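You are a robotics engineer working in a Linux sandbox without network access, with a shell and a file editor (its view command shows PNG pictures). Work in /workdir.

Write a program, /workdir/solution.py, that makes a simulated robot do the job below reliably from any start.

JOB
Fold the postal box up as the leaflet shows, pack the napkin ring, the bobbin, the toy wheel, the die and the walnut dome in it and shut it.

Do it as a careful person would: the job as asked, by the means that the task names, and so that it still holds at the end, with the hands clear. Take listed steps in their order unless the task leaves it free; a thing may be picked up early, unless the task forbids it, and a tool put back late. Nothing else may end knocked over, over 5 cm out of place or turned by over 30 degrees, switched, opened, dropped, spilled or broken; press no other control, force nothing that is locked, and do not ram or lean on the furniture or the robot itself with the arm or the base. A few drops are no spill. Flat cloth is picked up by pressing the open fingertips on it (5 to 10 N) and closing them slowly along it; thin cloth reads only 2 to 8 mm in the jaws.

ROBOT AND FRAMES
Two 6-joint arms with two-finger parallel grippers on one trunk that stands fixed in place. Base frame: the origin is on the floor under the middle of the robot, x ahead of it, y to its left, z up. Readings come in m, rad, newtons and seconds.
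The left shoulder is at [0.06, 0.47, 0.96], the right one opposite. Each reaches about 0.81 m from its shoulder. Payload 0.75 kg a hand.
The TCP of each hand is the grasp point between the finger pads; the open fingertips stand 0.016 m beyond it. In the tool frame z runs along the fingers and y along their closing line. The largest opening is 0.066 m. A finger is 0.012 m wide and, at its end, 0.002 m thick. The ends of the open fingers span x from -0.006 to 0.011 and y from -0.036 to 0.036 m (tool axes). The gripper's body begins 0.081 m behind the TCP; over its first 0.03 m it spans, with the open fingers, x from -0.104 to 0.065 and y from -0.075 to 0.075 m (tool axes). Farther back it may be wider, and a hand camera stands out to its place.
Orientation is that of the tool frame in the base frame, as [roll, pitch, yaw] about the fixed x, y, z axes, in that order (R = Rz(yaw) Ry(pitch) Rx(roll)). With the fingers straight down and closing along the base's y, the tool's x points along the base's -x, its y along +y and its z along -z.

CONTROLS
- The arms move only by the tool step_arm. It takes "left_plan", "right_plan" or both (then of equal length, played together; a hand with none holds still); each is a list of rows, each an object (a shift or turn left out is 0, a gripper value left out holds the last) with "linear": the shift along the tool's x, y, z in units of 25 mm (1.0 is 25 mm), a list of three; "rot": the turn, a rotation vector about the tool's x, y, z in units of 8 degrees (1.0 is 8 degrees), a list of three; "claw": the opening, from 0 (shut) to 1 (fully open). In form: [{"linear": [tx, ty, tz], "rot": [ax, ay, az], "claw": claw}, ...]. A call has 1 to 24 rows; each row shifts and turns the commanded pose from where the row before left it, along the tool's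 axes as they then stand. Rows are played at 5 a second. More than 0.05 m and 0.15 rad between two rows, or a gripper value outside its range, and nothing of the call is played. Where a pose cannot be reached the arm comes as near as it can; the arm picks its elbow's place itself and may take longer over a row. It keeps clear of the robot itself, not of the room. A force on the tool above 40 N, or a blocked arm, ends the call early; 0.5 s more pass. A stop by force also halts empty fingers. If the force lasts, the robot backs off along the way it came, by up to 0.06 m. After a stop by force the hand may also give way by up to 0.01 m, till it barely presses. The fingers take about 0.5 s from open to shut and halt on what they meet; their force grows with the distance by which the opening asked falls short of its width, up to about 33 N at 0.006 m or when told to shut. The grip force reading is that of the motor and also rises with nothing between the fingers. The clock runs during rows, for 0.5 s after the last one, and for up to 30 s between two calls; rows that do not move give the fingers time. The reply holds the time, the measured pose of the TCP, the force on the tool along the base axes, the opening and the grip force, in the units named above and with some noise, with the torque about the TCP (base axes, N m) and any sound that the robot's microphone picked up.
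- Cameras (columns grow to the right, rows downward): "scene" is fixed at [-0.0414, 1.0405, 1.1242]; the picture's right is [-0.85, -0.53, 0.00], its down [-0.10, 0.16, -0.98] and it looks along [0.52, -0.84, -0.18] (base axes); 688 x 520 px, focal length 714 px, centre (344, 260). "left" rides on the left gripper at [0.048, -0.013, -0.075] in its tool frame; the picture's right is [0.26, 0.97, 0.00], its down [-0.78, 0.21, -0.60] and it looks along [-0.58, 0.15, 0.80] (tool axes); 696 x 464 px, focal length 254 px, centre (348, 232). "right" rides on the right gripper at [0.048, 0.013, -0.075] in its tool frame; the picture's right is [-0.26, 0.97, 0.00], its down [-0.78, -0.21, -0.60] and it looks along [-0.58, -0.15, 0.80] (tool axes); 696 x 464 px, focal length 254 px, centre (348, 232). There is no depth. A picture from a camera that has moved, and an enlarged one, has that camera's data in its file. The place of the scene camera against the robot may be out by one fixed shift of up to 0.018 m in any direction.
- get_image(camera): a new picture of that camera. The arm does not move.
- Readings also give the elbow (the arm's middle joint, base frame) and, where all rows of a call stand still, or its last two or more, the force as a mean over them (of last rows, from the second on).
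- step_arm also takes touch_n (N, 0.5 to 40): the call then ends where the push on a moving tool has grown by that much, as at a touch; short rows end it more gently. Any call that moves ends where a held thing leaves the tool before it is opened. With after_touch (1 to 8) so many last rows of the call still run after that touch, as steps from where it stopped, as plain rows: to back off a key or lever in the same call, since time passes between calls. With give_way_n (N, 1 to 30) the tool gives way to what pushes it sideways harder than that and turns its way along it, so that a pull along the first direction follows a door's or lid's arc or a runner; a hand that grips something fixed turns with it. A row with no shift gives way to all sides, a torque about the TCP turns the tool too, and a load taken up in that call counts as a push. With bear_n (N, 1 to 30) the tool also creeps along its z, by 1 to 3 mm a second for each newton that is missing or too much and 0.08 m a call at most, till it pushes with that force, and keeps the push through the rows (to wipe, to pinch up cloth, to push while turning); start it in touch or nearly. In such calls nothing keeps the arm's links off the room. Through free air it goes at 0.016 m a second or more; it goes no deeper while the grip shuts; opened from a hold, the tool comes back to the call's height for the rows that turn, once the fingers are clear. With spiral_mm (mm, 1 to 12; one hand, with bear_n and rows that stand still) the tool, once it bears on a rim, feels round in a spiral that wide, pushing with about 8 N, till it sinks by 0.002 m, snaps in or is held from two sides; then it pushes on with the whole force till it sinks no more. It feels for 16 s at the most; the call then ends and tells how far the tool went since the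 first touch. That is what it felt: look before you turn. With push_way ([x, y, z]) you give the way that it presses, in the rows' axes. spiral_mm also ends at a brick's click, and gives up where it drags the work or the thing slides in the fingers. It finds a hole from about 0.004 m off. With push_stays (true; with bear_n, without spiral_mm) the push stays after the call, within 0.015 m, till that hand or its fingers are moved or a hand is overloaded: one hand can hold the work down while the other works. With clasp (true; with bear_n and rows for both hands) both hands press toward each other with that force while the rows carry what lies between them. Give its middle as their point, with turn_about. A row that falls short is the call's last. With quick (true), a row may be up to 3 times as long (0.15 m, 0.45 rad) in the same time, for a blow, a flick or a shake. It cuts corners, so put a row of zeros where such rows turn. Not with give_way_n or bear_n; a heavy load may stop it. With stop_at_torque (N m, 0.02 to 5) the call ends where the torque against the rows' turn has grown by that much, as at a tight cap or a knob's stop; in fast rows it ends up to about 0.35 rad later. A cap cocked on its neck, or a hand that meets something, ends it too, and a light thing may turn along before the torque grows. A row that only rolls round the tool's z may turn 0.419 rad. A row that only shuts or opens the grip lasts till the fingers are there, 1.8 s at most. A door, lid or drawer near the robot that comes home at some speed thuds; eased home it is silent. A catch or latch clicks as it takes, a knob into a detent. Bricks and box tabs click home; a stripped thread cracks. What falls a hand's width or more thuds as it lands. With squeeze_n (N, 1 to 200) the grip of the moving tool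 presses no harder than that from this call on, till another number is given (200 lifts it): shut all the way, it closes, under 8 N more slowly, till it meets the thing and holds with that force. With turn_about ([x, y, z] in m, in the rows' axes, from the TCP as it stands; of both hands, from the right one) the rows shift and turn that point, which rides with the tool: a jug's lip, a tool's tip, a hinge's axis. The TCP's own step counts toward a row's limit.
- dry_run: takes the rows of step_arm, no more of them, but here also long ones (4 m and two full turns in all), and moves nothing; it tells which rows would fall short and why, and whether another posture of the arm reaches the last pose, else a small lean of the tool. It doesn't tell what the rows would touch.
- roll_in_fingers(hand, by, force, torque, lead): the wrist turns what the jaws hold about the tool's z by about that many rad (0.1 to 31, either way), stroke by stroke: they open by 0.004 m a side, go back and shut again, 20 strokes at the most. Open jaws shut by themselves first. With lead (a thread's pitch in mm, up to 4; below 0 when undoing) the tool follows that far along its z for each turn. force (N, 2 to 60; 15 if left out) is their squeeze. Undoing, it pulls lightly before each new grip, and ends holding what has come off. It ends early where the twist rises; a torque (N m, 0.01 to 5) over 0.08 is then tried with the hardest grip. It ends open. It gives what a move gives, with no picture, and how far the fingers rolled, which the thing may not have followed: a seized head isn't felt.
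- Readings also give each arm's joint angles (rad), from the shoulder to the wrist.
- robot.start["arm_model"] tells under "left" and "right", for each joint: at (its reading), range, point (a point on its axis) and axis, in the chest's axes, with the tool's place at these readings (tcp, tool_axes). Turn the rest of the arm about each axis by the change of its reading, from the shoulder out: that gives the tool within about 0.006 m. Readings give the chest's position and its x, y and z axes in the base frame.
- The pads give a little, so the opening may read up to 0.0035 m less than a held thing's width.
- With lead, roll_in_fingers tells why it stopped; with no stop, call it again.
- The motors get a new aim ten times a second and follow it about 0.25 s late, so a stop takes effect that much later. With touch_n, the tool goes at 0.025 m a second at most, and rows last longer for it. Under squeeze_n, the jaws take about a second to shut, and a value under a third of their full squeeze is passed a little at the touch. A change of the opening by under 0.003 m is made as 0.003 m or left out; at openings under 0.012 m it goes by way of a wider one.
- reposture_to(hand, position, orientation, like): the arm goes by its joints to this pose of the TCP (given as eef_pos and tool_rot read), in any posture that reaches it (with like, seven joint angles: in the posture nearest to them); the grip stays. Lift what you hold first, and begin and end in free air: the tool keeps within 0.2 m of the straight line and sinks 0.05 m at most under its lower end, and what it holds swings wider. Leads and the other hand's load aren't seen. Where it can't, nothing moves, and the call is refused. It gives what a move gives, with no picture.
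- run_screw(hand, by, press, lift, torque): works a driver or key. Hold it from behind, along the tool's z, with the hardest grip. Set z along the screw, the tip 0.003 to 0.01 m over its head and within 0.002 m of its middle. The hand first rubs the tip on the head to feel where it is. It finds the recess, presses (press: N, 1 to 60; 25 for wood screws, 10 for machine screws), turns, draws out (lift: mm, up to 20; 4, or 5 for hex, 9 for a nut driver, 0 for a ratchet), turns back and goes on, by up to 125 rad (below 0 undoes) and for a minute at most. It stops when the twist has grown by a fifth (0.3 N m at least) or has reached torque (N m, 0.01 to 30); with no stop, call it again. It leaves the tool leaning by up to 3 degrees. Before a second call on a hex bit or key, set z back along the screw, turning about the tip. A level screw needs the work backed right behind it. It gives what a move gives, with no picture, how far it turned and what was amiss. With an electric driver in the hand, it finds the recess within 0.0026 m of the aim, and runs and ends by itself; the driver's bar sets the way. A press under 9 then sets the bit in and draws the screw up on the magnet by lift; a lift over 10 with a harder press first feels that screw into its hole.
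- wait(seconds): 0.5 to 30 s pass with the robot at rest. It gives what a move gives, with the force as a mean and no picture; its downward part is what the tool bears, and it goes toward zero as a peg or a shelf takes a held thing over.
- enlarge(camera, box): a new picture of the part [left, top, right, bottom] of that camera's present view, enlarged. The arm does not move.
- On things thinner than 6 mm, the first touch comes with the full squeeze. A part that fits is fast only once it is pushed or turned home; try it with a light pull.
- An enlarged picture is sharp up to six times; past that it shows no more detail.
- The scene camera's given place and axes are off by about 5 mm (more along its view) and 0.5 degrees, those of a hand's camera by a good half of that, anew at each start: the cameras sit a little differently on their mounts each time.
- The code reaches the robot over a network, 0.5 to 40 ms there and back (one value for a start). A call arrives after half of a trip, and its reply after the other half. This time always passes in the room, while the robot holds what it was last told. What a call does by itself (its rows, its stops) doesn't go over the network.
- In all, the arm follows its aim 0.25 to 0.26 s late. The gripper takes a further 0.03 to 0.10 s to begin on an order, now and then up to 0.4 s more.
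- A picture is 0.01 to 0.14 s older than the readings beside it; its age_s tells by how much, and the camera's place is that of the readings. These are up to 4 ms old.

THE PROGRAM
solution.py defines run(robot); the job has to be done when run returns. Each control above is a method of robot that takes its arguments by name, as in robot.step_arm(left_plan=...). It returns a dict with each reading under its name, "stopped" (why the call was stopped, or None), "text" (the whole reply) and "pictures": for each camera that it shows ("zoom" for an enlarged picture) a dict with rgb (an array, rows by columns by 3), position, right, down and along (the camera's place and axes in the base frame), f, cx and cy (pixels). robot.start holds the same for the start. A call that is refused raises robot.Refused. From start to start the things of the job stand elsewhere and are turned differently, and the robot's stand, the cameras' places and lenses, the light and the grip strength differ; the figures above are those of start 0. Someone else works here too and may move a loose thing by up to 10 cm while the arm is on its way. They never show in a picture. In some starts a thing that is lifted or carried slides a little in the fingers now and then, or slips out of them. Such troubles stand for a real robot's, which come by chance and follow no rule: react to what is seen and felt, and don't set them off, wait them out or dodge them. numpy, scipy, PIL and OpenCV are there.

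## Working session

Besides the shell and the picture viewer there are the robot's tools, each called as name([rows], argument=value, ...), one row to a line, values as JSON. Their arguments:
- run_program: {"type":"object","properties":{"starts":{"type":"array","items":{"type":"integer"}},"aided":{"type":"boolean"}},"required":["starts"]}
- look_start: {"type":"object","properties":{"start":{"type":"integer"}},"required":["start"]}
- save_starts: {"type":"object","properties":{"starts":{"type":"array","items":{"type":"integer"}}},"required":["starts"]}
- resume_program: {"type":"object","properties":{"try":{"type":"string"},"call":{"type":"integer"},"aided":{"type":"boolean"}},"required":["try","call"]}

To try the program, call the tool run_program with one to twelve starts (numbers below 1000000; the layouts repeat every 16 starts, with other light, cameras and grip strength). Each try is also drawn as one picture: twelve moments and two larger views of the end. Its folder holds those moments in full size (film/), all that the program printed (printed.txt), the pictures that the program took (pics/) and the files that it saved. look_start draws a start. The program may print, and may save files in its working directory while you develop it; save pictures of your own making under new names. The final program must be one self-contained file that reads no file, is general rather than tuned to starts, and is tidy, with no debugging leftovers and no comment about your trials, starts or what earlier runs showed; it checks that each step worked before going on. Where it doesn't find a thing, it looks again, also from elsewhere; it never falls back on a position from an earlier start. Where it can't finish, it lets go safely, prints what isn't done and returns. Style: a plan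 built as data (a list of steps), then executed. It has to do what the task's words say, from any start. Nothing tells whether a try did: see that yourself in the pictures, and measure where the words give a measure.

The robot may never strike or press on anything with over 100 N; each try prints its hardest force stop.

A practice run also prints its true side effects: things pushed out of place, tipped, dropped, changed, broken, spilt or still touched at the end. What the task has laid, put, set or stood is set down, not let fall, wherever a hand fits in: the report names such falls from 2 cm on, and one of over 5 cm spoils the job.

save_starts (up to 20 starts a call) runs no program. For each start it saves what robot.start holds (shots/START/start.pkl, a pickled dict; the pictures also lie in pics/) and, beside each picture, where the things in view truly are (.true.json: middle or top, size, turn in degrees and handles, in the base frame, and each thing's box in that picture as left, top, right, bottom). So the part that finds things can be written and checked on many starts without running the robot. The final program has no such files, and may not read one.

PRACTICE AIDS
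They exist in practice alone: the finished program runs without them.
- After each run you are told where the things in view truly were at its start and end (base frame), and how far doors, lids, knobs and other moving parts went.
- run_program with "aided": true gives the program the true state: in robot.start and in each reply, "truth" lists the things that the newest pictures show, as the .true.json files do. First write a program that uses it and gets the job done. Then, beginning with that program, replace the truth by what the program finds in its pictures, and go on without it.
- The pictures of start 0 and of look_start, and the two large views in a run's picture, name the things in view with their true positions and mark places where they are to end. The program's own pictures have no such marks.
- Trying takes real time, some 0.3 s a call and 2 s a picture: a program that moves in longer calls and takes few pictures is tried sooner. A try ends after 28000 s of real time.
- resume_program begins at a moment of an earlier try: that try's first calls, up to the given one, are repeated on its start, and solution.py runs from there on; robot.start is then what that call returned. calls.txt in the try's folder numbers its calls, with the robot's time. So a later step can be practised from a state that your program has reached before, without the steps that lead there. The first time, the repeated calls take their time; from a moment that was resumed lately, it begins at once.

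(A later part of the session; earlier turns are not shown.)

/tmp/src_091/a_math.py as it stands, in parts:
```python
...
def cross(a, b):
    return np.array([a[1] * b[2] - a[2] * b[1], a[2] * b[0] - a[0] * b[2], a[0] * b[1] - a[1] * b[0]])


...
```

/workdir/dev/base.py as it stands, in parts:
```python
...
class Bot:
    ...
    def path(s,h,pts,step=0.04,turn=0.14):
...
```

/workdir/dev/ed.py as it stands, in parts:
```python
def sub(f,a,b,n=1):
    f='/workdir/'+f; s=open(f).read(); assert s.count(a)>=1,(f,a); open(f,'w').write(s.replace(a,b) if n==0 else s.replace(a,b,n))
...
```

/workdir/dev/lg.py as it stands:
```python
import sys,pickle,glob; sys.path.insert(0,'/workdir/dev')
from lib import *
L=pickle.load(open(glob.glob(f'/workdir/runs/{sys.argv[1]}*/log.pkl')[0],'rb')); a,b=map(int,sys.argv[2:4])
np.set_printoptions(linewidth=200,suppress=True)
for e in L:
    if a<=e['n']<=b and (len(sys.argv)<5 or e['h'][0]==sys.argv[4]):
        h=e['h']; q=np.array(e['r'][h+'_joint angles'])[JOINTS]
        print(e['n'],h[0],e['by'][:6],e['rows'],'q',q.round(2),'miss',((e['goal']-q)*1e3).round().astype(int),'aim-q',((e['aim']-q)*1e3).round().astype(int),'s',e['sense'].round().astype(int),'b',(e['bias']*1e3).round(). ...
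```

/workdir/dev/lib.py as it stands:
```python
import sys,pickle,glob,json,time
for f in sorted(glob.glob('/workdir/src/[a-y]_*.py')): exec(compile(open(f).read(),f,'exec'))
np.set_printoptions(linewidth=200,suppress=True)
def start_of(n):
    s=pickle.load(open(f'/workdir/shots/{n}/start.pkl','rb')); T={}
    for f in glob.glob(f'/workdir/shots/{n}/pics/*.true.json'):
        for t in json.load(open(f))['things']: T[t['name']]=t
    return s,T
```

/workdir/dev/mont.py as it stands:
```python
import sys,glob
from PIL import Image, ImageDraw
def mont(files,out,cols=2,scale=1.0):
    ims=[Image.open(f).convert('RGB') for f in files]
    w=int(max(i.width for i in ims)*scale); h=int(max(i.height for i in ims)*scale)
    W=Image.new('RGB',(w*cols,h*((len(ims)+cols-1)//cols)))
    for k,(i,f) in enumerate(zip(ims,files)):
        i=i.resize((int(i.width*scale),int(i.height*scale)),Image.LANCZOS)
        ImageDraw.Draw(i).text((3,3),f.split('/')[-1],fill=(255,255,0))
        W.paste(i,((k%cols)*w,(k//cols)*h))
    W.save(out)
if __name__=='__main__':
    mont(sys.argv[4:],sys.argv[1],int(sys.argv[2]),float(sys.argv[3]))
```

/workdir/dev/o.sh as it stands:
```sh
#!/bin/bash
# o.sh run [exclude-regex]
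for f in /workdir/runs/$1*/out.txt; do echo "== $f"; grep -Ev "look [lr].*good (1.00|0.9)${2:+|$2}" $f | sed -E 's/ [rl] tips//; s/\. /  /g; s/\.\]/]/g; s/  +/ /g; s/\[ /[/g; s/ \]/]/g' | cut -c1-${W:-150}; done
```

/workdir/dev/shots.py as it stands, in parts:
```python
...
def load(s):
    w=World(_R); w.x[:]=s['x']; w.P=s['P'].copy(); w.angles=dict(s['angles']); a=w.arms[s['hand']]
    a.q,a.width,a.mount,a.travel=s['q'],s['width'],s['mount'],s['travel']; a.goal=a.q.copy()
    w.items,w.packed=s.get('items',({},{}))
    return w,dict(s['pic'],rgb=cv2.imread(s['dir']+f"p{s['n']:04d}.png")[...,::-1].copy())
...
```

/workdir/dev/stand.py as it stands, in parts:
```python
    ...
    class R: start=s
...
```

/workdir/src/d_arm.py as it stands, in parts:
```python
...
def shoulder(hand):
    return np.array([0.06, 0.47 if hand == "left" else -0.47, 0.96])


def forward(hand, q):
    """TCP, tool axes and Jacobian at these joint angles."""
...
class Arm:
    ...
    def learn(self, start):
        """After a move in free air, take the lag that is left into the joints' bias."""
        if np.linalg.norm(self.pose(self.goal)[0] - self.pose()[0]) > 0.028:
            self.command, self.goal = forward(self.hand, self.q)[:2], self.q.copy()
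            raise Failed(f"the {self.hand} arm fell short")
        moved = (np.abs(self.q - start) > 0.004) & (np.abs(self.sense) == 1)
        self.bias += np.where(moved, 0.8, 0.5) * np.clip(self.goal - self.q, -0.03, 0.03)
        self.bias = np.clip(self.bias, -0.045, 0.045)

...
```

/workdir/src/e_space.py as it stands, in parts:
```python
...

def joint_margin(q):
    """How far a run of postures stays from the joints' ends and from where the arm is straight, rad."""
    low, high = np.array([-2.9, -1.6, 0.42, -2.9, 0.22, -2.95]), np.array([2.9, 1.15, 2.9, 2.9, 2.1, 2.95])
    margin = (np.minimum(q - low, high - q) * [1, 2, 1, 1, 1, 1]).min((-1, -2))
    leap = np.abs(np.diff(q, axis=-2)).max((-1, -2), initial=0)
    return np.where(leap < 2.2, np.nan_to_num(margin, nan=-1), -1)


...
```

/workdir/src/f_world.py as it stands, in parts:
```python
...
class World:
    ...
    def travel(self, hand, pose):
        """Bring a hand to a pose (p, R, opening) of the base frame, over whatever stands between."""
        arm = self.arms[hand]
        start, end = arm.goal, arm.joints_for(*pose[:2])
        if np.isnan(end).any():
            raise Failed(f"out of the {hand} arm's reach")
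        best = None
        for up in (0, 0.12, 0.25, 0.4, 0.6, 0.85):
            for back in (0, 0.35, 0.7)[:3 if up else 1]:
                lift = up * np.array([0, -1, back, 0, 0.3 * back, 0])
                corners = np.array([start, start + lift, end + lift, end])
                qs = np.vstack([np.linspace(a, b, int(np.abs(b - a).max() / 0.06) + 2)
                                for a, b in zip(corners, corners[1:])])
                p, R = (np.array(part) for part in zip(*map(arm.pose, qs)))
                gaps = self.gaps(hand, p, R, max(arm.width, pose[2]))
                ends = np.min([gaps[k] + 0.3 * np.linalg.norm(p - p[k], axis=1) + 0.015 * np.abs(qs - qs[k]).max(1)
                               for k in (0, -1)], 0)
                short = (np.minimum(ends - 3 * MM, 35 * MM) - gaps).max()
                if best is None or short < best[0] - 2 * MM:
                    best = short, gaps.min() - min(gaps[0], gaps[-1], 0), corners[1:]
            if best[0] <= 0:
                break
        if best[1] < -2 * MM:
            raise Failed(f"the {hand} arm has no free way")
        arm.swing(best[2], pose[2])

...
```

```bash
cd /workdir; W=170 dev/o.sh 097 'look . n .* good 0.[89]. dx[^{]*$|route|drag|pry|roll|touch|down:'
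```

```text
== /workdir/runs/097_start2/out.txt
MARK 571 0s 0s [15] fold the right lid wing to 50 degrees
 T 587 {box: (0.455, 0.001, 52.0, 0)}
 589 look r n 203 good 0.82 dx [1.5 0.5 -0.1] err [10.5 -5.6] -1.2 {'right lid wing': (0, 0)}
 T 605 {right lid wing: 13}
 doubt 4.4 605 look r n 274 good 0.87 dx [0.4 1 0.1] err [10 -7.5] -1.2 {'right lid wing': (12, 13)}
 STOP 622 stopped in row 1 (right hand): the held thing left the tool; the commanded pose is now the measured one
 T 629 {right lid wing: 76, back wall: -1, lid flap: 1, box: (0.462, -0.002, 53.0, 0)}
MARK 629 1218s 80s [16] fold the right lid wing to 88 degrees
 T 639 {back wall: 0, box: (0.473, 0.036, 56.0, 0)}
 T 641 {lid flap: 0}
 T 657 {right lid wing: 92}
MARK 657 1269s 114s [17] fold the left lid wing to 50 degrees
 T 677 {left lid wing: 32}
 T 698 {left lid wing: 97, right lid wing: 83}
 doubt 2.2 698 look r n 268 good 0.88 dx [-0.5 2.5 -0.2] err [10.1 -6.2] -0.9 {'left lid wing': (98, 97)}
MARK 698 1348s 166s [18] fold the left lid wing to 88 degrees
MARK 698 1348s 166s [19] fold the lid flap to 25 degrees
 T 722 {lid flap: 45, box: (0.475, 0.039, 56.0, 0)}
 doubt 2.7 722 look r n 166 good 0.85 dx [-2.3 -0.4 -0.3] err [11.8 -9.3] -1.3 {'lid flap': (46, 45)}
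MARK 722 1398s 196s [20] fold the lid flap to 50 degrees
 T 741 {lid flap: 58, right back ear: 88}
 doubt 3.8 741 look r n 285 good 0.85 dx [-1.9 -1.5 -0] err [12.1 -5.6] -1.2 {'lid flap': (54, 58)}
MARK 741 1432s 215s [21] lift the lid
 T 747 {wall top: 80}
 752 pin: [-23.7 1.7 0.8] [-25.6 -1.5 1.6] lag [-0.4 -0.1 1.3] F [-0 1 28] w 3.8/4.0 sq 1
 753 look r n 162 good 0.84 dx [0.8 -0.6 -0.2] err [10 -5.7] -0.9 {'lid flap': (55, 58)}
 756 grip: [-299 26.5 15.1] [-300.7 26.5 14] lag [-1 -1.5 0.8] F [-8 -0 4] w 2.0/0.0 sq 32
 757 lid 30: [-268.3 24.8 116.1] [-270.3 24.8 116] lag [3.7 0.1 2.8] F [3 0 -4] w 2.0/0.0 sq 32
 758 lid 50: [-217.2 25 171.2] [-219.1 25 171.7] lag [3.1 -0.1 0.6] F [-3 2 -4] w 2.0/0.0 sq 32
 759 lid 17: [-288.8 24.2 75.6] [-290.7 24.2 75] lag [1.6 0.7 -0.9] F [-0 -3 -1] w 2.0/0.0 sq 32
 doubt 7.0 765 look r n 179 good 0.85 dx [-2.1 0.5 0.1] err [9.5 -4.7] -0.3 {'back wall': (9, None), 'lid': (2, None), 'lid flap': (53, None)}
MARK 765 1480s 245s [22] raise the back wall
 T 769 {lid flap: 56}
 774 pin: [1.2 3 1.1] [-0.7 -0.2 1.8] lag [-0.2 -1.3 1] F [2 7 21] w 3.8/4.0 sq 1
 775 look r n 89 good 0.88 dx [-0.1 0.1 -0] err [9.9 -4.9] -0.4 {'back wall': (9, None), 'lid': (2, None)}
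 777 swing [48 7]: [-208.4 4 133.4] [-208.4 -1.4 131.9] lag [1.6 -0.6 2.4] F [-4 1 0] w 5.6/6.0 sq 0
 778 swing [88 11]: [-75.1 4.2 169.5] [-75.1 -1.2 168.1] lag [2.5 -0.8 4.9] F [-5 1 1] w 5.6/6.0 sq 0
 T 783 {lid flap: 58, right back ear: 89}
MARK 783 1517s 268s [23] pack the napkin ring
 T 788 {left back ear: 89, back wall: 32}
 T 798 {left back ear: 88, back wall: 26, lid: -2, box: (0.41, -0.069, 55.0, 0)}
 802 spot napkin ring 0.94 moved [0.7 0.8] err [3.6 -2.3] {'bob': 16.3, 'wal': 10.6, 'toy': 15.2, 'nap': 4.5, 'die': 12.5}
 805 took napkin ring: [273.2 -78.9 8.1] [235.1 -93.3 8.1] lag [-2 1.1 0.2] F [0 5 2] w 40.7/0.0 sq 19
 T 808 {napkin ring: (0.415, -0.113, 0.813, 1)}
 808 look: no fit
 812 left napkin ring: [-11.7 -38.9 64.8] [-50 -7.2 64.9] lag [0.6 -1.6 4.7] F [-3 -8 -3] w 49.7/49.7 sq 0
MARK 812 1573s 300s [24] pack the bobbin
 T 817 {napkin ring: (0.418, -0.118, 0.757, 0)}
 817 spot bobbin -0.32 moved [-7.5 -3] err [-11.5 -86.7] {'bob': 42.1, 'wal': 42.1, 'toy': 42.3, 'die': 38.6}
 items die 2.3 0.91 [1.4 -0.9] toy 3.1 0.89 [-0.6 -2.9] wal 4.0 0.84 [0.9 -0.9] bob 7.1 0.80 [-1.6 -0.9]
Trying to pack the bobbin: the bobbin was not where it had been seen.
 items toy 2.2 0.93 [-0.5 -2.5] die 2.6 0.90 [1 -2] wal 4.0 0.84 [1 -2] bob 9.0 0.75 [0 -2]
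 829 spot bobbin 0.66 moved [0 0.7] err [0 -1.3] {'bob': 10.9, 'wal': 18.7, 'toy': 18.8, 'die': 18.3}
 832 took bobbin: [69.6 -126.9 13.5] [41.1 -137.6 13.8] lag [3.6 -1.1 3.7] F [-2 1 2] w 30.4/0.0 sq 16
 T 835 {bobbin: (0.409, -0.075, 0.817, 1)}
 835 look: no fit
 839 left bobbin: [18.1 2.4 79.9] [-20.8 8.9 79.8] lag [-0.6 0.3 -0.3] F [1 -1 -2] w 39.4/39.4 sq 0
MARK 839 1638s 336s [25] pack the toy wheel
 T 845 {bobbin: (0.409, -0.074, 0.759, 0)}
 845 spot toy wheel 0.00 moved [44.8 0] err [44.3 -2.5] {'wal': 34.0, 'toy': 34.0, 'die': 34.0}
 items wal 1.6 0.94 [1.4 -2] toy 2.2 0.93 [-0.1 -2.5] die 2.7 0.89 [1.4 -0.5]
Trying to pack the toy wheel: the toy wheel was not where it had been seen.
 items wal 2.0 0.92 [1.4 -1.6] die 2.4 0.91 [1.4 -1.6] toy 2.5 0.92 [-1.6 -2.1]
 CLIP 855 row 12 (row 12: the arm can't take that pose from this posture; short by 0.007 m and 0.017 rad)
Trying to pack the toy wheel: the right arm could not go on.
Traceback (most recent call last):
 File "/workdir/dev/rig.py", line 104, in go
 OPT['step']=k; OPT['level']=levels.get(k,1); mark(w,k,plan[k].what); carry_out(w,P,plan[k:])
 ~~~~~~~~~^^^^^^^^^^^^^^
 File "/workdir/src/m_run.py", line 53, in carry_out
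 take_stock(world, step)
 ~~~~~~~~~~^^^^^^^^^^^^^
 File "/workdir/dev/rig.py", line 75, in counted_stock
 if OPT['fails']>OPT.get('maxfails',2): raise SystemExit
 ^^^^^^^^^^^^^^^^
SystemExit
```

```bash
cd /workdir; python dev/lg.py 097 840 860; grep -n "route" runs/097*/out.txt | tail -5; cat src/h_things.py; python dev/mont.py /tmp/m.png 2 0.9 runs/097*/p0{808,835,845,817}.png
```

```text
840 r swing 19 q [-0.04 -0.57  1.88  0.04  1.71  0.01] miss [ 37  20   5 -25  -2  37] aim-q [ 36  -1  -5 -18   9  28] s [-1 -1  1  1  1 -1] b [  1  -1 -17] F [3 0 2]
841 r swing 5 q [-0.03 -0.45  1.88  0.04  1.72  0.01] miss [ 30   2   4 -23  -6  35] aim-q [ 29  21  -6 -16   5  26] s [-1  1  1  1  1 -1] b [  1  -1 -17] F [1 0 0]
842 r swing 19 q [ 0.24 -0.14  1.48 -0.12  1.46 -0.78] miss [-8  0  5 -1 -2 -5] aim-q [ 19  22 -17 -18  -5   9] s [ 1  1 -1 -1 -1 -1] b [ 25   2 -15] F [-4 -1 -2]
843 r swing 19 q [ 0.62  0.77  0.87 -0.36  1.06 -2.08] miss [-23   8 -11  17  14 -23] aim-q [  4  29 -33  -1  12  -8] s [ 1  1 -1 -1 -1 -1] b [ 25   2 -15] F [-2 -2  1]
844 r swing 7 q [ 0.62  0.98  0.85 -0.36  1.06 -2.08] miss [-23  -7   9  17   9 -16] aim-q [  4  14 -13  -1   7  -1] s [ 1  1 -1 -1 -1 -1] b [ 25   2 -15] F [-6 -4  0]
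846 r swing 9 q [ 0.76  0.64  1.15 -0.23  1.07 -2.67] miss [ -5   2 -10   2   1  -9] aim-q [  4 -22 -10   2   5  -7] s [ 1 -1  1  1 -1 -1] b [ 7 -4 -7] F [6 5 0]
848 r swing 6 q [ 0.93  0.52  1.33 -0.06  1.18 -2.58] miss [-3  3 -4  9  4  0] aim-q [  2 -18 -11  11  16  -1] s [ 1 -1  1  1  1  1] b [  2  -2 -14] F [ 3  5 -1]
850 r swing 6 q [ 0.76  0.64  1.13 -0.22  1.06 -2.69] miss [ 1 -5 12 -7  1  7] aim-q [  0  17 -14  -4   5   0] s [-1  1 -1 -1 -1 -1] b [  1   2 -18] F [-1 -2  1]
852 r swing 19 q [ 0.4   0.12  1.5  -0.1   1.36 -1.41] miss [ 7  8 -6 -8  2 12] aim-q [  6 -13  -9  -5  14  15] s [-1 -1  1  1  1  1] b [ 1 -1 -9] F [4 2 2]
853 r swing 19 q [-0.02 -0.46  1.88  0.04  1.71  0.01] miss [ 27  19   0 -17  -9  24] aim-q [ 25  -2  -3 -14   4  27] s [-1 -1  1  1  1  1] b [ 1 -1 -9] F [3 0 2]
854 r swing 2 q [-0.03 -0.47  1.89  0.04  1.72  0.02] miss [ 33  21  -3 -19  -9  31] aim-q [ 31   0  -5 -16   3  35] s [-1 -1  1  1  1  1] b [ 1 -1 -9] F [1 1 0]
855 r swing 19 q [-0.6  -1.    1.89  0.33  1.79 -0.4 ] miss [ 877  608 -494 -478 -374  902] aim-q [ 904  646 -513 -496 -379  929] s [ 1  1 -1 -1 -1  1] b [ 25  17 -12] F [1 0 0]
132:  route from [0.25  0.343] 55 -> here left cost 0.00 score 0.56 {} 
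139:  route from [0.25  0.343] 55 -> here left cost 0.00 score 1.20 {} 
148:  route from [0.249 0.344] 54 -> here left cost 0.00 score 0.30 {} 
155:  route from [0.249 0.344] 54 -> here left cost 0.00 score 0.53 {} 
164:  route from [0.248 0.344] 55 -> here left cost 0.00 score 0.57 {} 


# ---------------------------------------------------------------- finding the things

PROFILES = {"napkin ring": [((16, 0), (19, 0), (21, 9), (21, 19), (19, 28), (16, 28))],     # radius and height, mm
            "bobbin": [((17, 0), (17, 3)), ((11, 0), (11, 32)), ((17, 29), (17, 32))],
            "toy wheel": [((20.5, 0), (20.5, 16)), ((8, 0), (8, 20))],
            "die": [((21, 0), (21, 30))],
            "walnut dome": [((20, 0), (20, 12), (16, 21), (10, 28))]}
LOOKS = {"napkin ring": (-0.6, 0.24, -1.5), "bobbin": (-0.04, 0.57, -0.14), "toy wheel": (0.22, 0.2, -0.1),
         "die": (0.22, 0.16, 0), "walnut dome": (-0.24, 0.3, -0.1)}                         # as Search.looks gives them


def circle(step, start=0.0):
    return np.array([level(start + a * DEG) for a in range(0, 361, step)])


def item_bodies(name, at, floor=TABLE):
    """A thing's convex parts."""
    rim = circle(90, at[2] + np.pi / 4) if name == "die" else circle(20)
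    arcs = [rim[k:k + 3] for k in range(0, 18, 2)] if name == "napkin ring" else [rim]
    return [np.vstack([(arc * radius + UP * height) * MM for radius, height in part]) + np.r_[at[:2], floor]
            for part in PROFILES[name] for arc in arcs]


class Search:
    """A hand's picture, prepared for finding the named things on the table or on the card."""

    def __init__(self, world, hand, view, names, q=None):
        arm, self.world, self.view = world.arms[hand], world, view
        self.camera, corners = world.camera(hand, arm.pose(q)), np.array(list(product((-1, 1), repeat=3)))
        solids = world.fixed + world.other_arm(hand) * (q is None)
        known = [np.maximum(c + corners * half @ R.T, (-9, -9, TABLE)) for c, R, half, _ in solids]
        for name, at in {**world.items, **world.packed}.items():
            known += item_bodies(name, at) * (name not in names)
        card = view.mask(*world.to_box(self.camera), world.angles, 1)
        known = grown(view.drawn(*self.camera, known), 4) | grown(card, 4) & grown(1 - card, 4)
        known |= grown(finger_mask(view, arm, arm.width if q is None else OPEN), 12)
        known[:8] = known[-8:] = known[:, :8] = known[:, -8:] = 1
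        foreign, plain = ramp(view.warmth, -0.3, -0.05), (card > known) & (view.warmth > 0.3)
        if plain.any():
            red = np.log(cv2.GaussianBlur(view.pic["rgb"].astype("f4"), (0, 0), 1.5) + 4) @ np.float32([1, -1.6, 0.6])
            red, pale = red - np.median(red[plain]), np.percentile(view.warmth[plain], 30) - view.warmth
            glow = ramp(view.light / np.median(view.light[plain]), 1.1, 1.3) * ramp(-pale, 0.08, 0.14)
            foreign = np.where(card, np.max([ramp(red, 0.04, 0.08), ramp(pale, 0.05, 0.11), glow], 0), foreign)
        self.evidence = (2 * foreign - 1) * (1 - known)

    def window(self, name, at):
        """The part of the picture round a thing, with the thing's silhouette and a band round it."""
        mask = self.view.drawn(*self.camera, item_bodies(name, at))
        x, y, width, height = cv2.boundingRect(mask)
        band = max(2, (width + height) // 18)
        part = np.s_[max(y - band, 0):y + height + band, max(x - band, 0):x + width + band]
        return part, mask[part] > 0, grown(mask[part], band) > mask[part]

    def score(self, name, at):
        part, mask, band = self.window(name, at)
        return (self.evidence[part][mask].sum() - self.evidence[part][band].sum()) / max(mask.sum() + band.sum(), 60)

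    def fit(self, name, at, steps=(6, 3, 1.5, 0.7)):
        """The place near another where a thing's silhouette fits best, and how well (up to 1)."""
        turns = np.arange(0, 90 if name == "die" else 1, 15) * DEG
        best = max((self.score(name, np.r_[at[:2], yaw]), *at[:2], yaw) for yaw in turns)
        moves = np.diag([MM, MM, 2.5 * DEG])[:2 + (name == "die")]
        for step in steps:
            for _ in range(4):
                best, last = max(best, *((self.score(name, to), *to) for to in best[1:] + step * np.r_[moves, -moves])), best
                if best == last:
                    break
        return best[0], np.array(best[1:])

    def looks(self, name, at):
        """A thing's brightness against the table's, its warmth, and the brightness of its top's middle against the rest."""
        part, mask, band = self.window(name, at)
        light, warmth, known = np.log(self.view.light[part] + 4), self.view.warmth[part], self.evidence[part] != 0
        top = self.view.drawn(*self.camera, [np.r_[at[:2], TABLE + ITEMS[name][1] * MM] + 8 * MM * circle(60)])[part] > 0
        own = np.percentile(light[mask & known], 75)
        return own - np.percentile(light[band], 80), np.median(warmth[mask & known]), np.median(light[top]) - own if top.any() else 0

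    def judge(self, names, near):
        """For each name: how badly it suits the blob at a place, how well its silhouette fits, and where."""
        fits = [(name, *self.fit(name, near, (6, 3, 1.5))) for name in names]
        unlike = [np.subtract(self.looks(name, at), LOOKS[name]) ** 2 @ (12, 70, 4) if score > 0.3 else 9 for name, score, at in fits]
        return [(25 * (1 - score) + min(cost, 9), score, at) for cost, (_, score, at) in zip(unlike, fits)]

    def sightings(self, names):
        """What is made of each blob."""
        plane = on_table(self.view, self.camera[0] - UP * 0.014, self.camera[1], self.evidence)[0]
        free = (distance(GRID, [self.world.table]) < -0.008) & (distance(GRID + UP * 0.014, self.world.fixed) > 0.008)
        for _ in range(len(ITEMS) + 3):
            score, at, _ = best_spot(plane, [(0, shape([circle(20) * 0.02]))], free)
            if score < 0.3:
                break
            free &= np.linalg.norm(GRID[..., :2] - at, axis=2) > 0.03
            yield self.judge(names, at)


def identify(world, names, sightings, least=0.55):
    """Give the things the sightings that suit them best. Gives the names that are left without a good one."""
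    blobs = []
    for best, sighting in sorted(((min(fits, key=lambda fit: fit[0]), fits) for fits in sightings), key=lambda both: both[0][0]):
        if all(np.linalg.norm((best[2] - at)[:2]) > 0.03 for at, _ in blobs):
            blobs.append((best[2], sighting))
    costs = np.array([[fit[0] for fit in sighting] for _, sighting in blobs]).reshape(-1, len(names))
    fits = {names[j]: blobs[i][1][j] for i, j in zip(*linear_sum_assignment(costs))}
    note_items(world, fits)
    world.items.update({name: at for name, (_, score, at) in fits.items() if score > least})
    return [name for name in names if name not in fits or fits[name][1] <= least]


def find_items(world, names, near=None):
    """Look for these things round where they were last seen, or else near a place, and then all over the table."""
    pts = GRID[::8, ::8].reshape(-1, 3)
    pts = pts[(distance(pts, [world.table]) < -0.01) & (distance(pts + UP * 0.02, world.fixed) > 0.01)]
    unseen, sightings, missing = np.ones(len(pts)), [], names
    for attempt, least in enumerate((0.72, 0.66, 0.6, 0.55, 0.5, 0.45, 0.45)):
        last = np.array([world.items.get(name, near)[:2] for name in missing])
        hands = sorted(HANDS, key=lambda hand: np.linalg.norm(shoulder(hand)[:2] - last.mean(0)) + 0.1 * (hand == "left"))
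        hand, apart = hands[attempt % 3 == 2], np.linalg.norm(pts[:, None, :2] - last, axis=2)
        world.rest(world.arms[hand].other.hand)
        worth = unseen * np.exp(-apart / (0.04 + 0.025 * attempt)).sum(1)
        view, shows = overlook(world, hand, pts, worth, 0.28 + 0.02 * attempt, TABLE + 0.13)
        unseen *= 1 - 0.85 * shows
        if view:
            world.match(hand, view, searches=())
            sightings += Search(world, hand, view, names).sightings(names)
        missing = identify(world, names, sightings, least)
        if not missing:
            break
    for name in names:
        if name in world.items and world.boxed(world.items[name]):
            world.packed[name] = world.items.pop(name)
        elif name in missing:
            raise Failed(f"the {name} is not to be seen")


def spot(world, hand, name):
    """Measure a thing's place from close by. If it is gone, or is another thing, find all anew."""
    was, names = world.items[name], list(world.items)
    search = Search(world, hand, View(world.picture(hand)), [name])
    score, at = search.fit(name, was)
    costs = {other: fit[0] for other, fit in zip(names, search.judge(names, at))}
    note_spot(world, name, score, at, costs)
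    if score > 0.55 and costs[name] < min(costs.values()) + 3:
        world.items[name] = at
    else:
        find_items(world, names)
        raise Moved(f"the {name} was not where it had been seen")


def survey(world):
    """Find everything, and with that the errors of both arms."""
    views, names = first_looks(world), list(ITEMS)
    for hand in (views[-1][0], world.arms[views[-1][0]].other.hand, None):
        world.items = {}
        find_room(world, views)
        identify(world, names, [fits for by, q, view in views for fits in Search(world, by, view, names, q).sightings(names)])
        if hand:
            world.rest(world.arms[hand].other.hand)
            world.inspect(hand)
    find_items(world, names, world.to_base((X_ * 0.3, np.eye(3)))[0])
```

View /tmp/m.png

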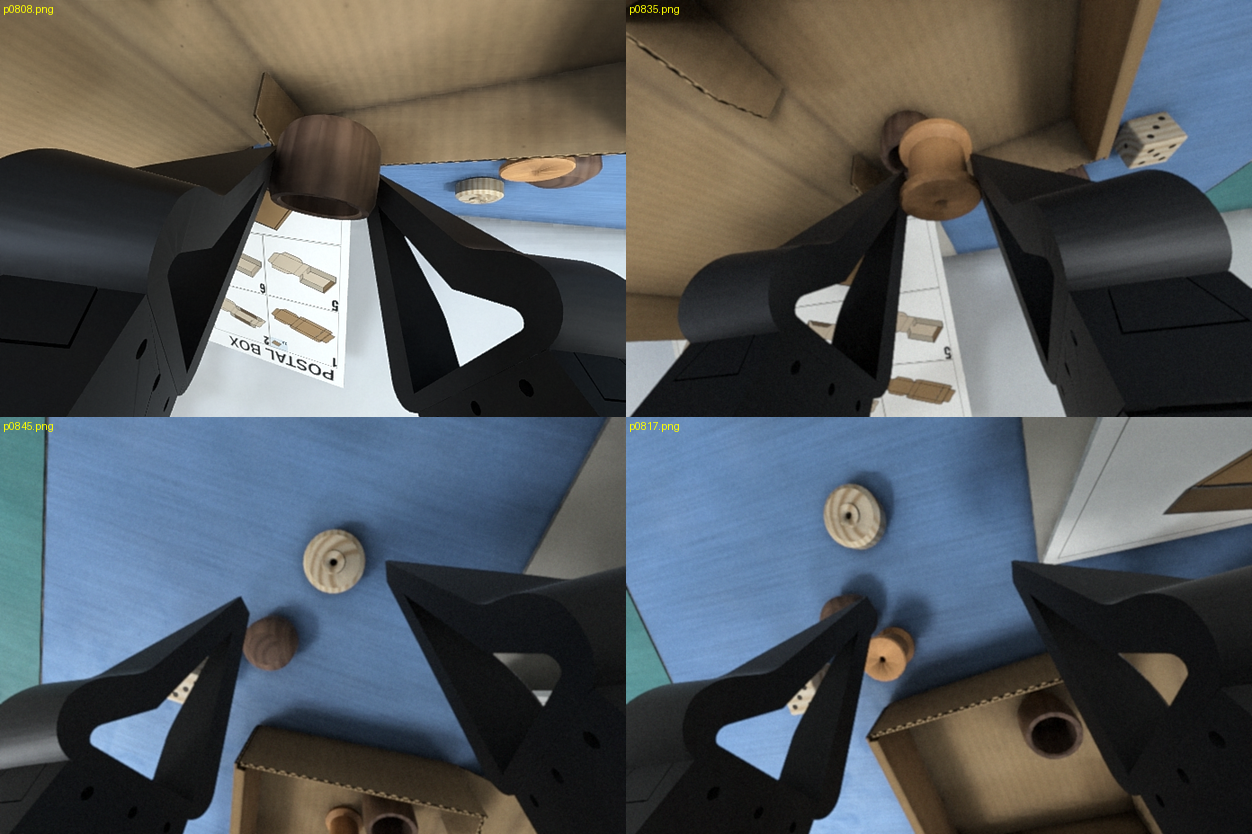

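```bash
cd /workdir; python - <<'E'
import sys,pickle,glob; sys.path.insert(0,'/workdir/dev')
from lib import *
for run in ('091_start2','096','097','091_start1'):
    L=pickle.load(open(glob.glob(f'runs/{run}*/log.pkl')[0],'rb'))
    for e in L:
        h=e['h']; q=np.array(e['r'][h+'_joint angles'])[JOINTS]
        if abs(e['goal'][0])<0.08 and e['goal'][1]<-0.4 and e['rows']<19:
            print(run,e['n'],h[0],e['rows'],'q',q.round(2),'aim-q',((e['aim']-q)*1e3).round().astype(int),'s',e['sense'].round().astype(int))
E
```

```text
091_start2 2 r 13 q [-0.01 -0.47  1.89  0.01  1.7  -0.01] aim-q [  5 -13  -2  -8   7   6] s [-1 -1  1  0  1 -1]
091_start2 10 r 4 q [-0.01 -0.46  1.89  0.01  1.7   0.03] aim-q [  4 -13   2  -4  -4  10] s [-1 -1  1  1 -1  1]
091_start2 17 l 8 q [-0.01 -0.45  1.88 -0.02  1.76  0.  ] aim-q [  9 -18   4 -10   5  13] s [-1 -1  1 -1  1 -1]
091_start2 24 r 9 q [-0.01 -0.46  1.89  0.03  1.71  0.04] aim-q [  5  14 -18  -8  -2   2] s [-1  1 -1 -1 -1 -1]
091_start2 27 l 17 q [-0.02 -0.45  1.87 -0.01  1.77 -0.01] aim-q [ 13 -16   7 -14   2  11] s [-1 -1  1 -1  1 -1]
091_start2 54 r 6 q [-0.01 -0.46  1.88  0.02  1.72  0.05] aim-q [ 6 10  1 -5 -4  0] s [-1  1  1  1  1  1]
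091_start2 68 l 9 q [-0.02 -0.44  1.88 -0.02  1.76  0.  ] aim-q [ 14  11   1 -11   1  12] s [-1  1  1  1  1 -1]
091_start2 130 l 1 q [-0.01 -0.43  1.89 -0.04  1.77  0.01] aim-q [-1  1 -3  0 -2  0] s [-1  1  1  1  1 -1]
091_start2 244 l 1 q [-0.   -0.46  1.88 -0.01  1.77  0.01] aim-q [ -6 -19  10  -2   1  -2] s [-1 -1  1 -1  1  1]
091_start2 277 l 18 q [-0.01 -0.46  1.87 -0.01  1.76  0.  ] aim-q [ -5 -18   9  -2   5  -7] s [-1 -1  1 -1  1 -1]
091_start2 306 l 18 q [-0.   -0.45  1.87 -0.01  1.77  0.01] aim-q [ -4 -20  12  -1   1  -7] s [-1 -1  1 -1  1 -1]
091_start2 390 l 2 q [-0.01 -0.46  1.88 -0.    1.76 -0.  ] aim-q [  0 -21  12  -7  -1   8] s [-1 -1  1 -1  1  1]
091_start2 407 r 6 q [-0.04 -0.46  1.9   0.04  1.69  0.01] aim-q [ 35  17 -20 -26   7  35] s [-1  1 -1 -1 -1 -1]
091_start2 433 l 4 q [-0.01 -0.46  1.86 -0.01  1.77  0.01] aim-q [  1 -21  10   3   1   6] s [-1 -1  1  1  1  1]
091_start2 463 l 1 q [-0.01 -0.47  1.87 -0.01  1.77  0.01] aim-q [  1 -10   3   0  -3   4] s [-1 -1  1  1  1  1]
091_start2 530 r 1 q [-0.02 -0.45  1.88  0.02  1.71  0.04] aim-q [ 15  11  -9 -14  -7   7] s [-1  1 -1 -1 -1 -1]
091_start2 534 l 4 q [-0.01 -0.47  1.87 -0.02  1.77  0.  ] aim-q [  1 -17  10  -2   2   4] s [-1 -1  1 -1  1 -1]
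091_start2 564 r 13 q [-0.02 -0.46  1.88  0.02  1.72  0.05] aim-q [ 18  -9 -13 -16  -2  11] s [-1 -1 -1  1  1  1]
091_start2 578 l 2 q [-0.   -0.47  1.87 -0.01  1.77  0.01] aim-q [ -4 -14   8   1   3  -2] s [-1 -1  1  1  1 -1]
091_start2 706 r 2 q [-0.02 -0.46  1.88  0.01  1.72  0.06] aim-q [ 11 -10  -5  -9  -5   3] s [-1 -1 -1  1  1 -1]
091_start2 762 l 1 q [-0.01 -0.46  1.87 -0.02  1.77  0.  ] aim-q [ -1 -17  10   0   1  -3] s [-1 -1  1 -1  1 -1]
091_start2 777 r 17 q [-0.02 -0.47  1.9   0.04  1.71  0.03] aim-q [ 12  -8  -4 -16   4   9] s [-1 -1  1 -1  1  1]
091_start2 792 l 7 q [-0.   -0.46  1.87 -0.01  1.77  0.  ] aim-q [ -4 -19  13   1  -2   2] s [-1 -1  1 -1  1  1]
091_start2 807 r 8 q [-0.02 -0.47  1.9   0.03  1.72  0.04] aim-q [ 11 -13  -2 -14   3  10] s [-1 -1  1  1  1  1]
091_start2 822 r 8 q [-0.01 -0.48  1.91  0.03  1.7   0.04] aim-q [ 10  -6  -8 -16   6  11] s [-1 -1  1  1  1  1]
091_start2 837 r 8 q [-0.02 -0.47  1.9   0.03  1.7   0.03] aim-q [ 16 -10  -2 -17   8  19] s [-1 -1  1  1  1  1]
096 280 l 18 q [ 0.   -0.46  1.87 -0.01  1.77  0.01] aim-q [ -6 -14   4   0   7  -8] s [-1 -1  1 -1  1 -1]
096 357 r 10 q [-0.02 -0.47  1.9   0.04  1.71  0.02] aim-q [ 21   2  -9 -12   9  24] s [-1 -1  1  1  1  1]
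096 380 l 12 q [-0.   -0.47  1.88 -0.01  1.77  0.01] aim-q [ -2 -14   4   1   7   2] s [-1 -1  1  1  1  1]
096 424 r 5 q [-0.02 -0.48  1.89  0.06  1.7   0.  ] aim-q [ 23   2 -24 -16  10  25] s [-1 -1 -1  1  1  1]
097 573 l 1 q [-0.03 -0.45  1.88 -0.    1.77 -0.02] aim-q [ 27 -12   0 -22   7  28] s [-1 -1  1 -1  1 -1]
097 623 l 1 q [-0.01 -0.46  1.89 -0.02  1.78  0.01] aim-q [ 1  2 -4 -1  4  5] s [-1 -1  1 -1  1 -1]
097 785 l 1 q [-0.   -0.46  1.88 -0.02  1.77  0.01] aim-q [ -3 -17   5  -1   3  -3] s [-1 -1  1 -1  1 -1]
097 799 r 17 q [-0.02 -0.46  1.89  0.04  1.71  0.03] aim-q [ 24   2  -5 -18   7  26] s [-1 -1  1 -1  1  1]
097 814 l 9 q [-0.   -0.47  1.88  0.    1.76 -0.  ] aim-q [ -4 -14   7  -3   4   2] s [-1 -1  1 -1  1  1]
097 826 r 2 q [-0.03 -0.47  1.89  0.04  1.71  0.02] aim-q [ 30   2  -7 -17   8  31] s [-1 -1  1  1  1  1]
097 841 r 5 q [-0.03 -0.45  1.88  0.04  1.72  0.01] aim-q [ 29  21  -6 -16   5  26] s [-1  1  1  1  1 -1]
097 854 r 2 q [-0.03 -0.47  1.89  0.04  1.72  0.02] aim-q [ 31   0  -5 -16   3  35] s [-1 -1  1  1  1  1]
091_start1 1 l 14 q [-0.01 -0.45  1.89  0.01  1.71 -0.01] aim-q [ 12 -28   3  -8  -5  10] s [ 1 -1  1  0  1  1]
091_start1 2 r 16 q [-0.01 -0.47  1.89  0.    1.7  -0.  ] aim-q [  7 -13   0  -5   5   0] s [-1 -1  1  0  1 -1]
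091_start1 8 r 13 q [ 0.01 -0.45  1.89 -0.05  1.7   0.06] aim-q [  3 -14  -2  -9   0   6] s [-1 -1  1 -1 -1 -1]
091_start1 15 l 7 q [-0.03 -0.46  1.89  0.06  1.69  0.01] aim-q [  8 -31   1 -13   1   7] s [-1 -1  1 -1  1 -1]
091_start1 232 l 2 q [-0.04 -0.46  1.87  0.06  1.72  0.01] aim-q [  6 -30  -2 -12  -2  -1] s [-1 -1  1 -1  1 -1]
091_start1 265 r 3 q [ 0.01 -0.48  1.92 -0.04  1.7   0.1 ] aim-q [ -2 -13  -8 -12   8   0] s [-1 -1  1  1  1  1]
091_start1 279 l 10 q [-0.04 -0.44  1.87  0.06  1.72 -0.  ] aim-q [  9 -12   0  -8  -3   6] s [-1  1  1  1  1 -1]
091_start1 332 l 2 q [-0.04 -0.46  1.86  0.06  1.73  0.  ] aim-q [ 10 -32   3 -11  -5  15] s [-1 -1  1  1  1  1]
091_start1 378 r 18 q [ 0.01 -0.47  1.91 -0.04  1.71  0.09] aim-q [  1 -18  -4 -15   8   0] s [-1 -1  1  1  1 -1]
091_start1 440 l 6 q [-0.03 -0.46  1.87  0.06  1.72  0.01] aim-q [  6 -26   1  -7  -4  11] s [-1 -1  1  1  1  1]
091_start1 453 r 3 q [ 0.   -0.45  1.91 -0.04  1.71  0.09] aim-q [  2   9 -24 -14   4  -5] s [-1  1 -1 -1 -1 -1]
091_start1 478 l 9 q [-0.02 -0.48  1.88  0.06  1.71  0.01] aim-q [  2 -32   7  -8  -7   8] s [-1 -1  1 -1  1  1]
```

```bash
cd /workdir; python - <<'E'
import sys; sys.path.insert(0,'/workdir/dev')
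from ed import *
sub('src/d_arm.py','''        moved = (np.abs(self.q - start) > 0.004) & (np.abs(self.sense) == 1)
        self.bias += np.where(moved, 0.8, 0.5) * np.clip(self.goal - self.q, -0.03, 0.03)
''','''        (p, R, J), miss = forward(self.hand, self.q), self.goal - self.q
        slip = cross(J[3:, 0], p - 0.2 * R[:, 2] - shoulder(self.hand)) * miss[0] * 0.8
        self.command = self.command[0] - slip, self.command[1]  # the waist hardly lags: the robot's aim is not the one on record
        miss -= np.linalg.lstsq(J, np.r_[slip, 0, 0, 0], rcond=0.01)[0]
        moved = (np.abs(self.q - start) > 0.004) & (np.abs(self.sense) == 1)
        self.bias += np.where(moved, 0.8, 0.5) * np.clip(miss, -0.03, 0.03) * [0, 1, 1, 1, 1, 1]
''',1)
sub('src/e_space.py','''def joint_margin(q):''','''def lifted(q, lift):
    """A posture changed by as much of a lift as keeps the wrist clear of the waist's axis."""
    for share in (1, 0.75, 0.5, 0.25, 0):
        _, upper, elbow, *_ = higher = q + share * lift
        if 0.06 * np.cos(upper) + 0.3 * (np.sin(upper) + np.sin(upper + elbow)) > 0.15:
            break
    return higher


def joint_margin(q):''',1)
sub('src/f_world.py','[start, start + lift, end + lift, end]','[start, lifted(start, lift), lifted(end, lift), end]',1)
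E
sed -n 1,184p src/c_vision.py; cat dev/shots.py
```

```text
# ---------------------------------------------------------------- pictures

def nominal_mount(hand):
    """Place and axes (right, down, along) of a hand camera in its tool frame."""
    s = 1 if hand == "right" else -1
    along = unit([-0.5772, -0.1528 * s, 0.8022])
    right = unit([-0.256 * s, 0.9667, 0])
    right = unit(right - along * (right @ along))
    return np.array([48.2, 12.7 * s, -75.0]) * MM, np.column_stack([right, cross(along, right), along])


def stated_camera(pic):
    U, _, V = np.linalg.svd(np.column_stack([pic["right"], pic["down"], pic["along"]]))
    return np.array(pic["position"], float), U @ V


def project(pic, c, R, pts):
    """Pixels and depths of points seen from a camera at c with axes R."""
    Y = (pts - c) @ R
    centre = np.array([pic["cx"], pic["cy"]]) - 0.5
    return centre + pic["f"] * Y[..., :2] / np.maximum(Y[..., 2:], 1e-4), Y[..., 2]


def profiles(image, px, normals, offsets):
    """Image values along short lines across an edge."""
    total = 0
    for side in (-1, 0, 1):
        start = px + side * normals[:, ::-1] * [1, -1]
        mx, my = [(start[:, j, None] + normals[:, j, None] * offsets).astype("f4") for j in (0, 1)]
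        total = total + cv2.remap(image, mx, my, cv2.INTER_CUBIC, borderMode=cv2.BORDER_REPLICATE)
    return total / 3


def image_normals(px, ahead, outside):
    t = ahead - px
    n = (t / np.linalg.norm(t, axis=1)[:, None])[:, ::-1] * [1, -1]
    return n * np.sign(((outside - px) * n).sum(1))[:, None]


def finger_outline(opening):
    """Points on the fingers' silhouette (tool frame), points just ahead of them, and points inside."""
    rows = []
    for s in (1, -1):
        a, a2, b, b2, c = (np.array([x, s * (opening / MM / 2 + y), z]) * MM for x, y, z in (
            (7.6, 2.77, 16), (15.13, 18.76, -21.1), (-2.08, 0.2, 16), (-20.83, 5.36, -36.1), (7.6, 0.2, 16)))
        for p, q, ts in ((a, a2, np.linspace(0.1, 1, 10)), (b, b2, np.linspace(0.1, 1, 10)),
                         (c, b, np.linspace(0.3, 0.7, 4))):
            rows += [(p + (q - p) * t, p + (q - p) * (t + 0.01), (a2 + b2 + b + c) / 4) for t in ts]
    return np.array(rows).transpose(1, 0, 2)


def fit_mount(pic, hand, opening):
    """Where the hand camera really sits, from the fingers in its picture; with the share that fitted."""
    c0, R0 = nominal_mount(hand)
    pts, ahead, within = finger_outline(opening)
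    grey = pic["rgb"].astype("f4").mean(2)

    def pixels(d, p):
        return project(pic, c0 + d[:3] * MM, R0 @ turn(d[3:] * 1e-3), p)[0]

    d = np.zeros(6)
    for reach in (18, 12, 6, 4, 3):
        px = pixels(d, pts)
        n = -image_normals(px, pixels(d, ahead), pixels(d, within))
        offsets = np.arange(-reach - 1, reach + 1.1, 0.25)
        values = profiles(grey, px, n, offsets)
        rise = (values[:, 8:] - values[:, :-8]) * (values[:, :-8] < 75)
        found = rise.max(1) > 20
        edge = px + n * offsets[4:-4][rise.argmax(1)][:, None]
        fit = least_squares(lambda x: np.r_[((pixels(x, pts) - edge) * n).sum(1) * found, x * 0.1], d,
                            loss="soft_l1" if reach > 6 else "cauchy", f_scale=2 if reach > 6 else 0.5)
        d = fit.x
    return (c0 + d[:3] * MM, R0 @ turn(d[3:] * 1e-3)), np.mean(found & (np.abs(fit.fun[:-6]) < 0.5))


def ramp(x, low, high):
    return np.clip((x - low) / (high - low), 0, 1)


def warmth_of(rgb):
    """Red against blue with the camera's cast taken out: the card is near 0.45, grey 0 and the table -0.45."""
    warmth = np.log((rgb[..., 0] + 4) / (rgb[..., 2] + 4))
    counts = np.histogram(warmth[rgb.mean(2) > 50], 170, (-0.85, 0.85))[0]
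    counts = np.convolve(counts, np.hanning(17), "same") + 100
    return warmth - np.float32(np.argmax(counts[15:60] * counts[105:150]) * 0.01 - 0.245)


def opened(mask, size):
    return cv2.morphologyEx(mask.astype("u1"), cv2.MORPH_OPEN, np.ones((size, size), "u1"))


def grown(mask, by):
    return cv2.dilate(mask.astype("u1"), cv2.getStructuringElement(cv2.MORPH_ELLIPSE, (2 * by + 1,) * 2))


class View:
    """A picture prepared for fitting the card's silhouette. Cameras are given in the box frame."""

    def __init__(self, pic):
        self.pic, self.size = pic, np.array(pic["rgb"].shape[1::-1])
        rgb = cv2.GaussianBlur(pic["rgb"].astype("f4"), (0, 0), 1)
        self.warmth, self.light = warmth_of(rgb), rgb.mean(2)
        noise = 6 / np.maximum(self.light, 6)
        warm = ramp(self.warmth - noise, 0.1, 0.22)
        cold = np.maximum(ramp(-self.warmth - noise, 0.04, 0.16), ramp(self.light, 110, 135) * (1 - warm))
        self.hidden, self.evidence = 0, warm - cold             # 1 for card and wood, -1 for ground, 0 for the robot
        self.hide(grown(opened(warm + cold < 0.4, 5), 3))

    def hide(self, mask):
        self.hidden = np.maximum(self.hidden, mask).astype("f4")
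        self.evidence = self.evidence * (1 - self.hidden)
        self.small = cv2.resize(self.evidence, self.size // 2, interpolation=cv2.INTER_AREA)

    def drawn(self, c, R, bodies, scale=1):
        """The silhouette of convex bodies, each given by points, in a picture of so many times the size."""
        mask = np.zeros((self.size[::-1] * scale).astype(int), "u1")
        for pts in bodies:
            depth = (pts - c) @ R[:, 2] - 0.015
            if depth.min() < 0:
                i, j = np.nonzero((depth > 0)[:, None] & (depth < 0))
                pts = np.vstack([pts[depth > 0], pts[i] + (pts[j] - pts[i]) * (depth[i] / (depth[i] - depth[j]))[:, None]])
            if len(pts):
                px = np.clip((project(self.pic, c, R, pts)[0] + 0.5) * scale - 0.5, -2e4, 2e4)
                cv2.fillConvexPoly(mask, cv2.convexHull(np.round(px * 16).astype("i4")), 1, shift=4)
        return mask

    def mask(self, c, R, angles, scale, panels=range(len(NAMES))):
        """The card's silhouette."""
        frames = list(panel_frames(angles).values())
        return self.drawn(c, R, [PANELS[NAMES[k]]["slab"] @ frames[k][0].T + frames[k][1] for k in panels], scale)

    def rim(self, c, R, angles, i):
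        """Edge points on the face that lies outermost in the picture, with their outward normals there."""
        pts, out, face = edge_points(angles, i)
        across = np.cross(np.cross(face, out), pts - c)
        across *= np.sign((across * out).sum(1) + 1e-12)[:, None]
        return pts, face * np.sign((across * face).sum(1))[:, None] * HALF, across

    def outline(self, c, R, angles, clear=1.0, every=1, scale=2):
        """The silhouette's points in sight, free of card for so many pixels: indices, offsets and normals."""
        pts, side, across = self.rim(c, R, angles, slice(None, None, every))
        i = np.tile(np.arange(len(EDGE_AT))[::every], 2)
        pts, side, across = np.r_[pts, pts], np.r_[side, -side], np.r_[across, -across]
        px, depth = project(self.pic, c, R, pts + side)
        n = (across @ R)[:, :2]
        n /= np.linalg.norm(n, axis=1)[:, None] + 1e-12
        k = np.flatnonzero((depth > 0.02) & (px > 4).all(1) & (px < self.size - 5).all(1))
        k, mask = k[self.hidden[px[k, 1].astype(int), px[k, 0].astype(int)] == 0], self.mask(c, R, angles, scale)
        clear = np.maximum(clear, 5.5 * MM * self.pic["f"] / np.maximum(depth, 0.02))
        for share in (0, 0.35, 0.7, 1):
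            at = px[k] + n[k] * np.maximum(clear[k] * share, 1.6 / scale)[:, None]
            x, y = np.clip((at + 0.5) * scale, 0, self.size * scale - 1).astype(int).T
            k = k[mask[y, x] == 0]
        return i[k], side[k], n[k]

    def slopes(self, c, R, angles, free, i, side, n):
        """Silhouette points, their pixels, and how these move outwards with the camera's pose and the free angles."""
        pts, frames = edge_points(angles, i)[0] + side, panel_frames(angles)
        px, depth = project(self.pic, c, R, pts)
        slope = np.c_[n, -(n * ((pts - c) @ R)[:, :2]).sum(1) / depth] * (self.pic["f"] / depth)[:, None] @ R.T
        twist = np.cross(pts, slope)
        columns = [-slope, -np.cross(pts - c, slope)]
        for name in free:
            (E, t), panel = frames[name], PANELS[name]
            at, axis = E @ panel["at"] + t, E @ panel["axis"]
            columns.append(((twist @ axis - slope @ cross(axis, at)) * np.isin(EDGE_PANEL[i], CARRIED[name]))[:, None])
        return pts, px, np.hstack(columns)

    def doubt(self, c, R, angles, free, screens):
        """How uncertain a picture from there would leave the free angles and the box's place, in degrees and mm."""
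        pts, _, J = self.slopes(c, R, angles, free, *self.outline(c, R, angles, 5, 3, 0.5))
        sights = c + (pts - c)[:, None] * np.linspace(0.3, 0.95, 8)[:, None]
        J = J[distance(sights, screens).min(1) > 0.004] * 0.3 * np.r_[[MM] * 3, [DEG] * (3 + len(free))]
        cov = np.linalg.inv(J.T @ J + np.diag(np.r_[8, 8, 2, 0.4, 0.4, 3, [10] * len(free)] ** -2.0))
        lever = np.c_[np.eye(3), skew(c) * DEG / MM]
        return np.sqrt(np.trace(cov[6:, 6:])) + 0.5 * np.sqrt(np.trace(lever @ cov[:6, :6] @ lever.T))

    def cover(self, c, R, angles):
        """How many pixels of the silhouette look like card, and how many like ground."""
        under = self.small[self.mask(c, R, angles, 0.5) > 0]
        return 4 * under[under > 0].sum(), -4 * under[under < 0].sum()

"""logged pictures with the state they were taken in"""
from lib import *
from stand import room_from_truth
_S=pickle.load(open('/workdir/shots/3/start.pkl','rb'))
class _R: start=_S
def shots(pattern):
    for d in sorted(glob.glob(f'/workdir/runs/{pattern}*/')):
        try: L=pickle.load(open(d+'shots.pkl','rb'))
        except Exception: continue
        for s in L: s['dir']=d; s['id']=d.split('/')[-2].replace('_start','.')+f":{s['n']}"; yield s
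def shot(i):
    r,n=i.split(':'); return next(s for s in shots(r.replace('.','_start')) if s['id']==i)
def load(s):
    w=World(_R); w.x[:]=s['x']; w.P=s['P'].copy(); w.angles=dict(s['angles']); a=w.arms[s['hand']]
    a.q,a.width,a.mount,a.travel=s['q'],s['width'],s['mount'],s['travel']; a.goal=a.q.copy()
    w.items,w.packed=s.get('items',({},{}))
    return w,dict(s['pic'],rgb=cv2.imread(s['dir']+f"p{s['n']:04d}.png")[...,::-1].copy())
def true_angles(s): return {**s['angles'],**{k[11:]:t['now']*DEG for k,t in s['truth'].items() if 'now' in t and k[11:] in PANELS}}
def overlay(view,c,R,angles,im=None,col=(255,255,0)):
    im=view.pic['rgb'].copy() if im is None else im
    i,px,n,b=view.edges(c,R,angles)
    for p,k in zip(px,b): cv2.circle(im,tuple(map(int,(p*4).round())),4,(255,0,255) if k else col,-1,shift=2)
    return im
def sheet(ims,name,cols=2,scale=1):
    ims=[cv2.resize(i,None,fx=scale,fy=scale,interpolation=cv2.INTER_AREA) for i in ims]; ims+=[ims[0]*0]*(-len(ims)%cols)
    cv2.imwrite(name,np.vstack([np.hstack(ims[i:i+cols]) for i in range(0,len(ims),cols)])[...,::-1])
def label(im,t): cv2.putText(im,t,(4,22),0,.7,(0,0,0),4); cv2.putText(im,t,(4,22),0,.7,(255,255,255),1); return im
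def overlay(view,c,R,angles,im=None,col=(255,255,0)):
    im=view.pic['rgb'].copy() if im is None else im
    px=view.slopes(c,R,angles,(),*view.outline(c,R,angles))[1]
    for p in px: cv2.circle(im,tuple(map(int,(p*4).round())),4,col,-1,shift=2)
    return im
def evid(v): return np.dstack([(128+127*v.evidence).astype('u1')]*3)
```

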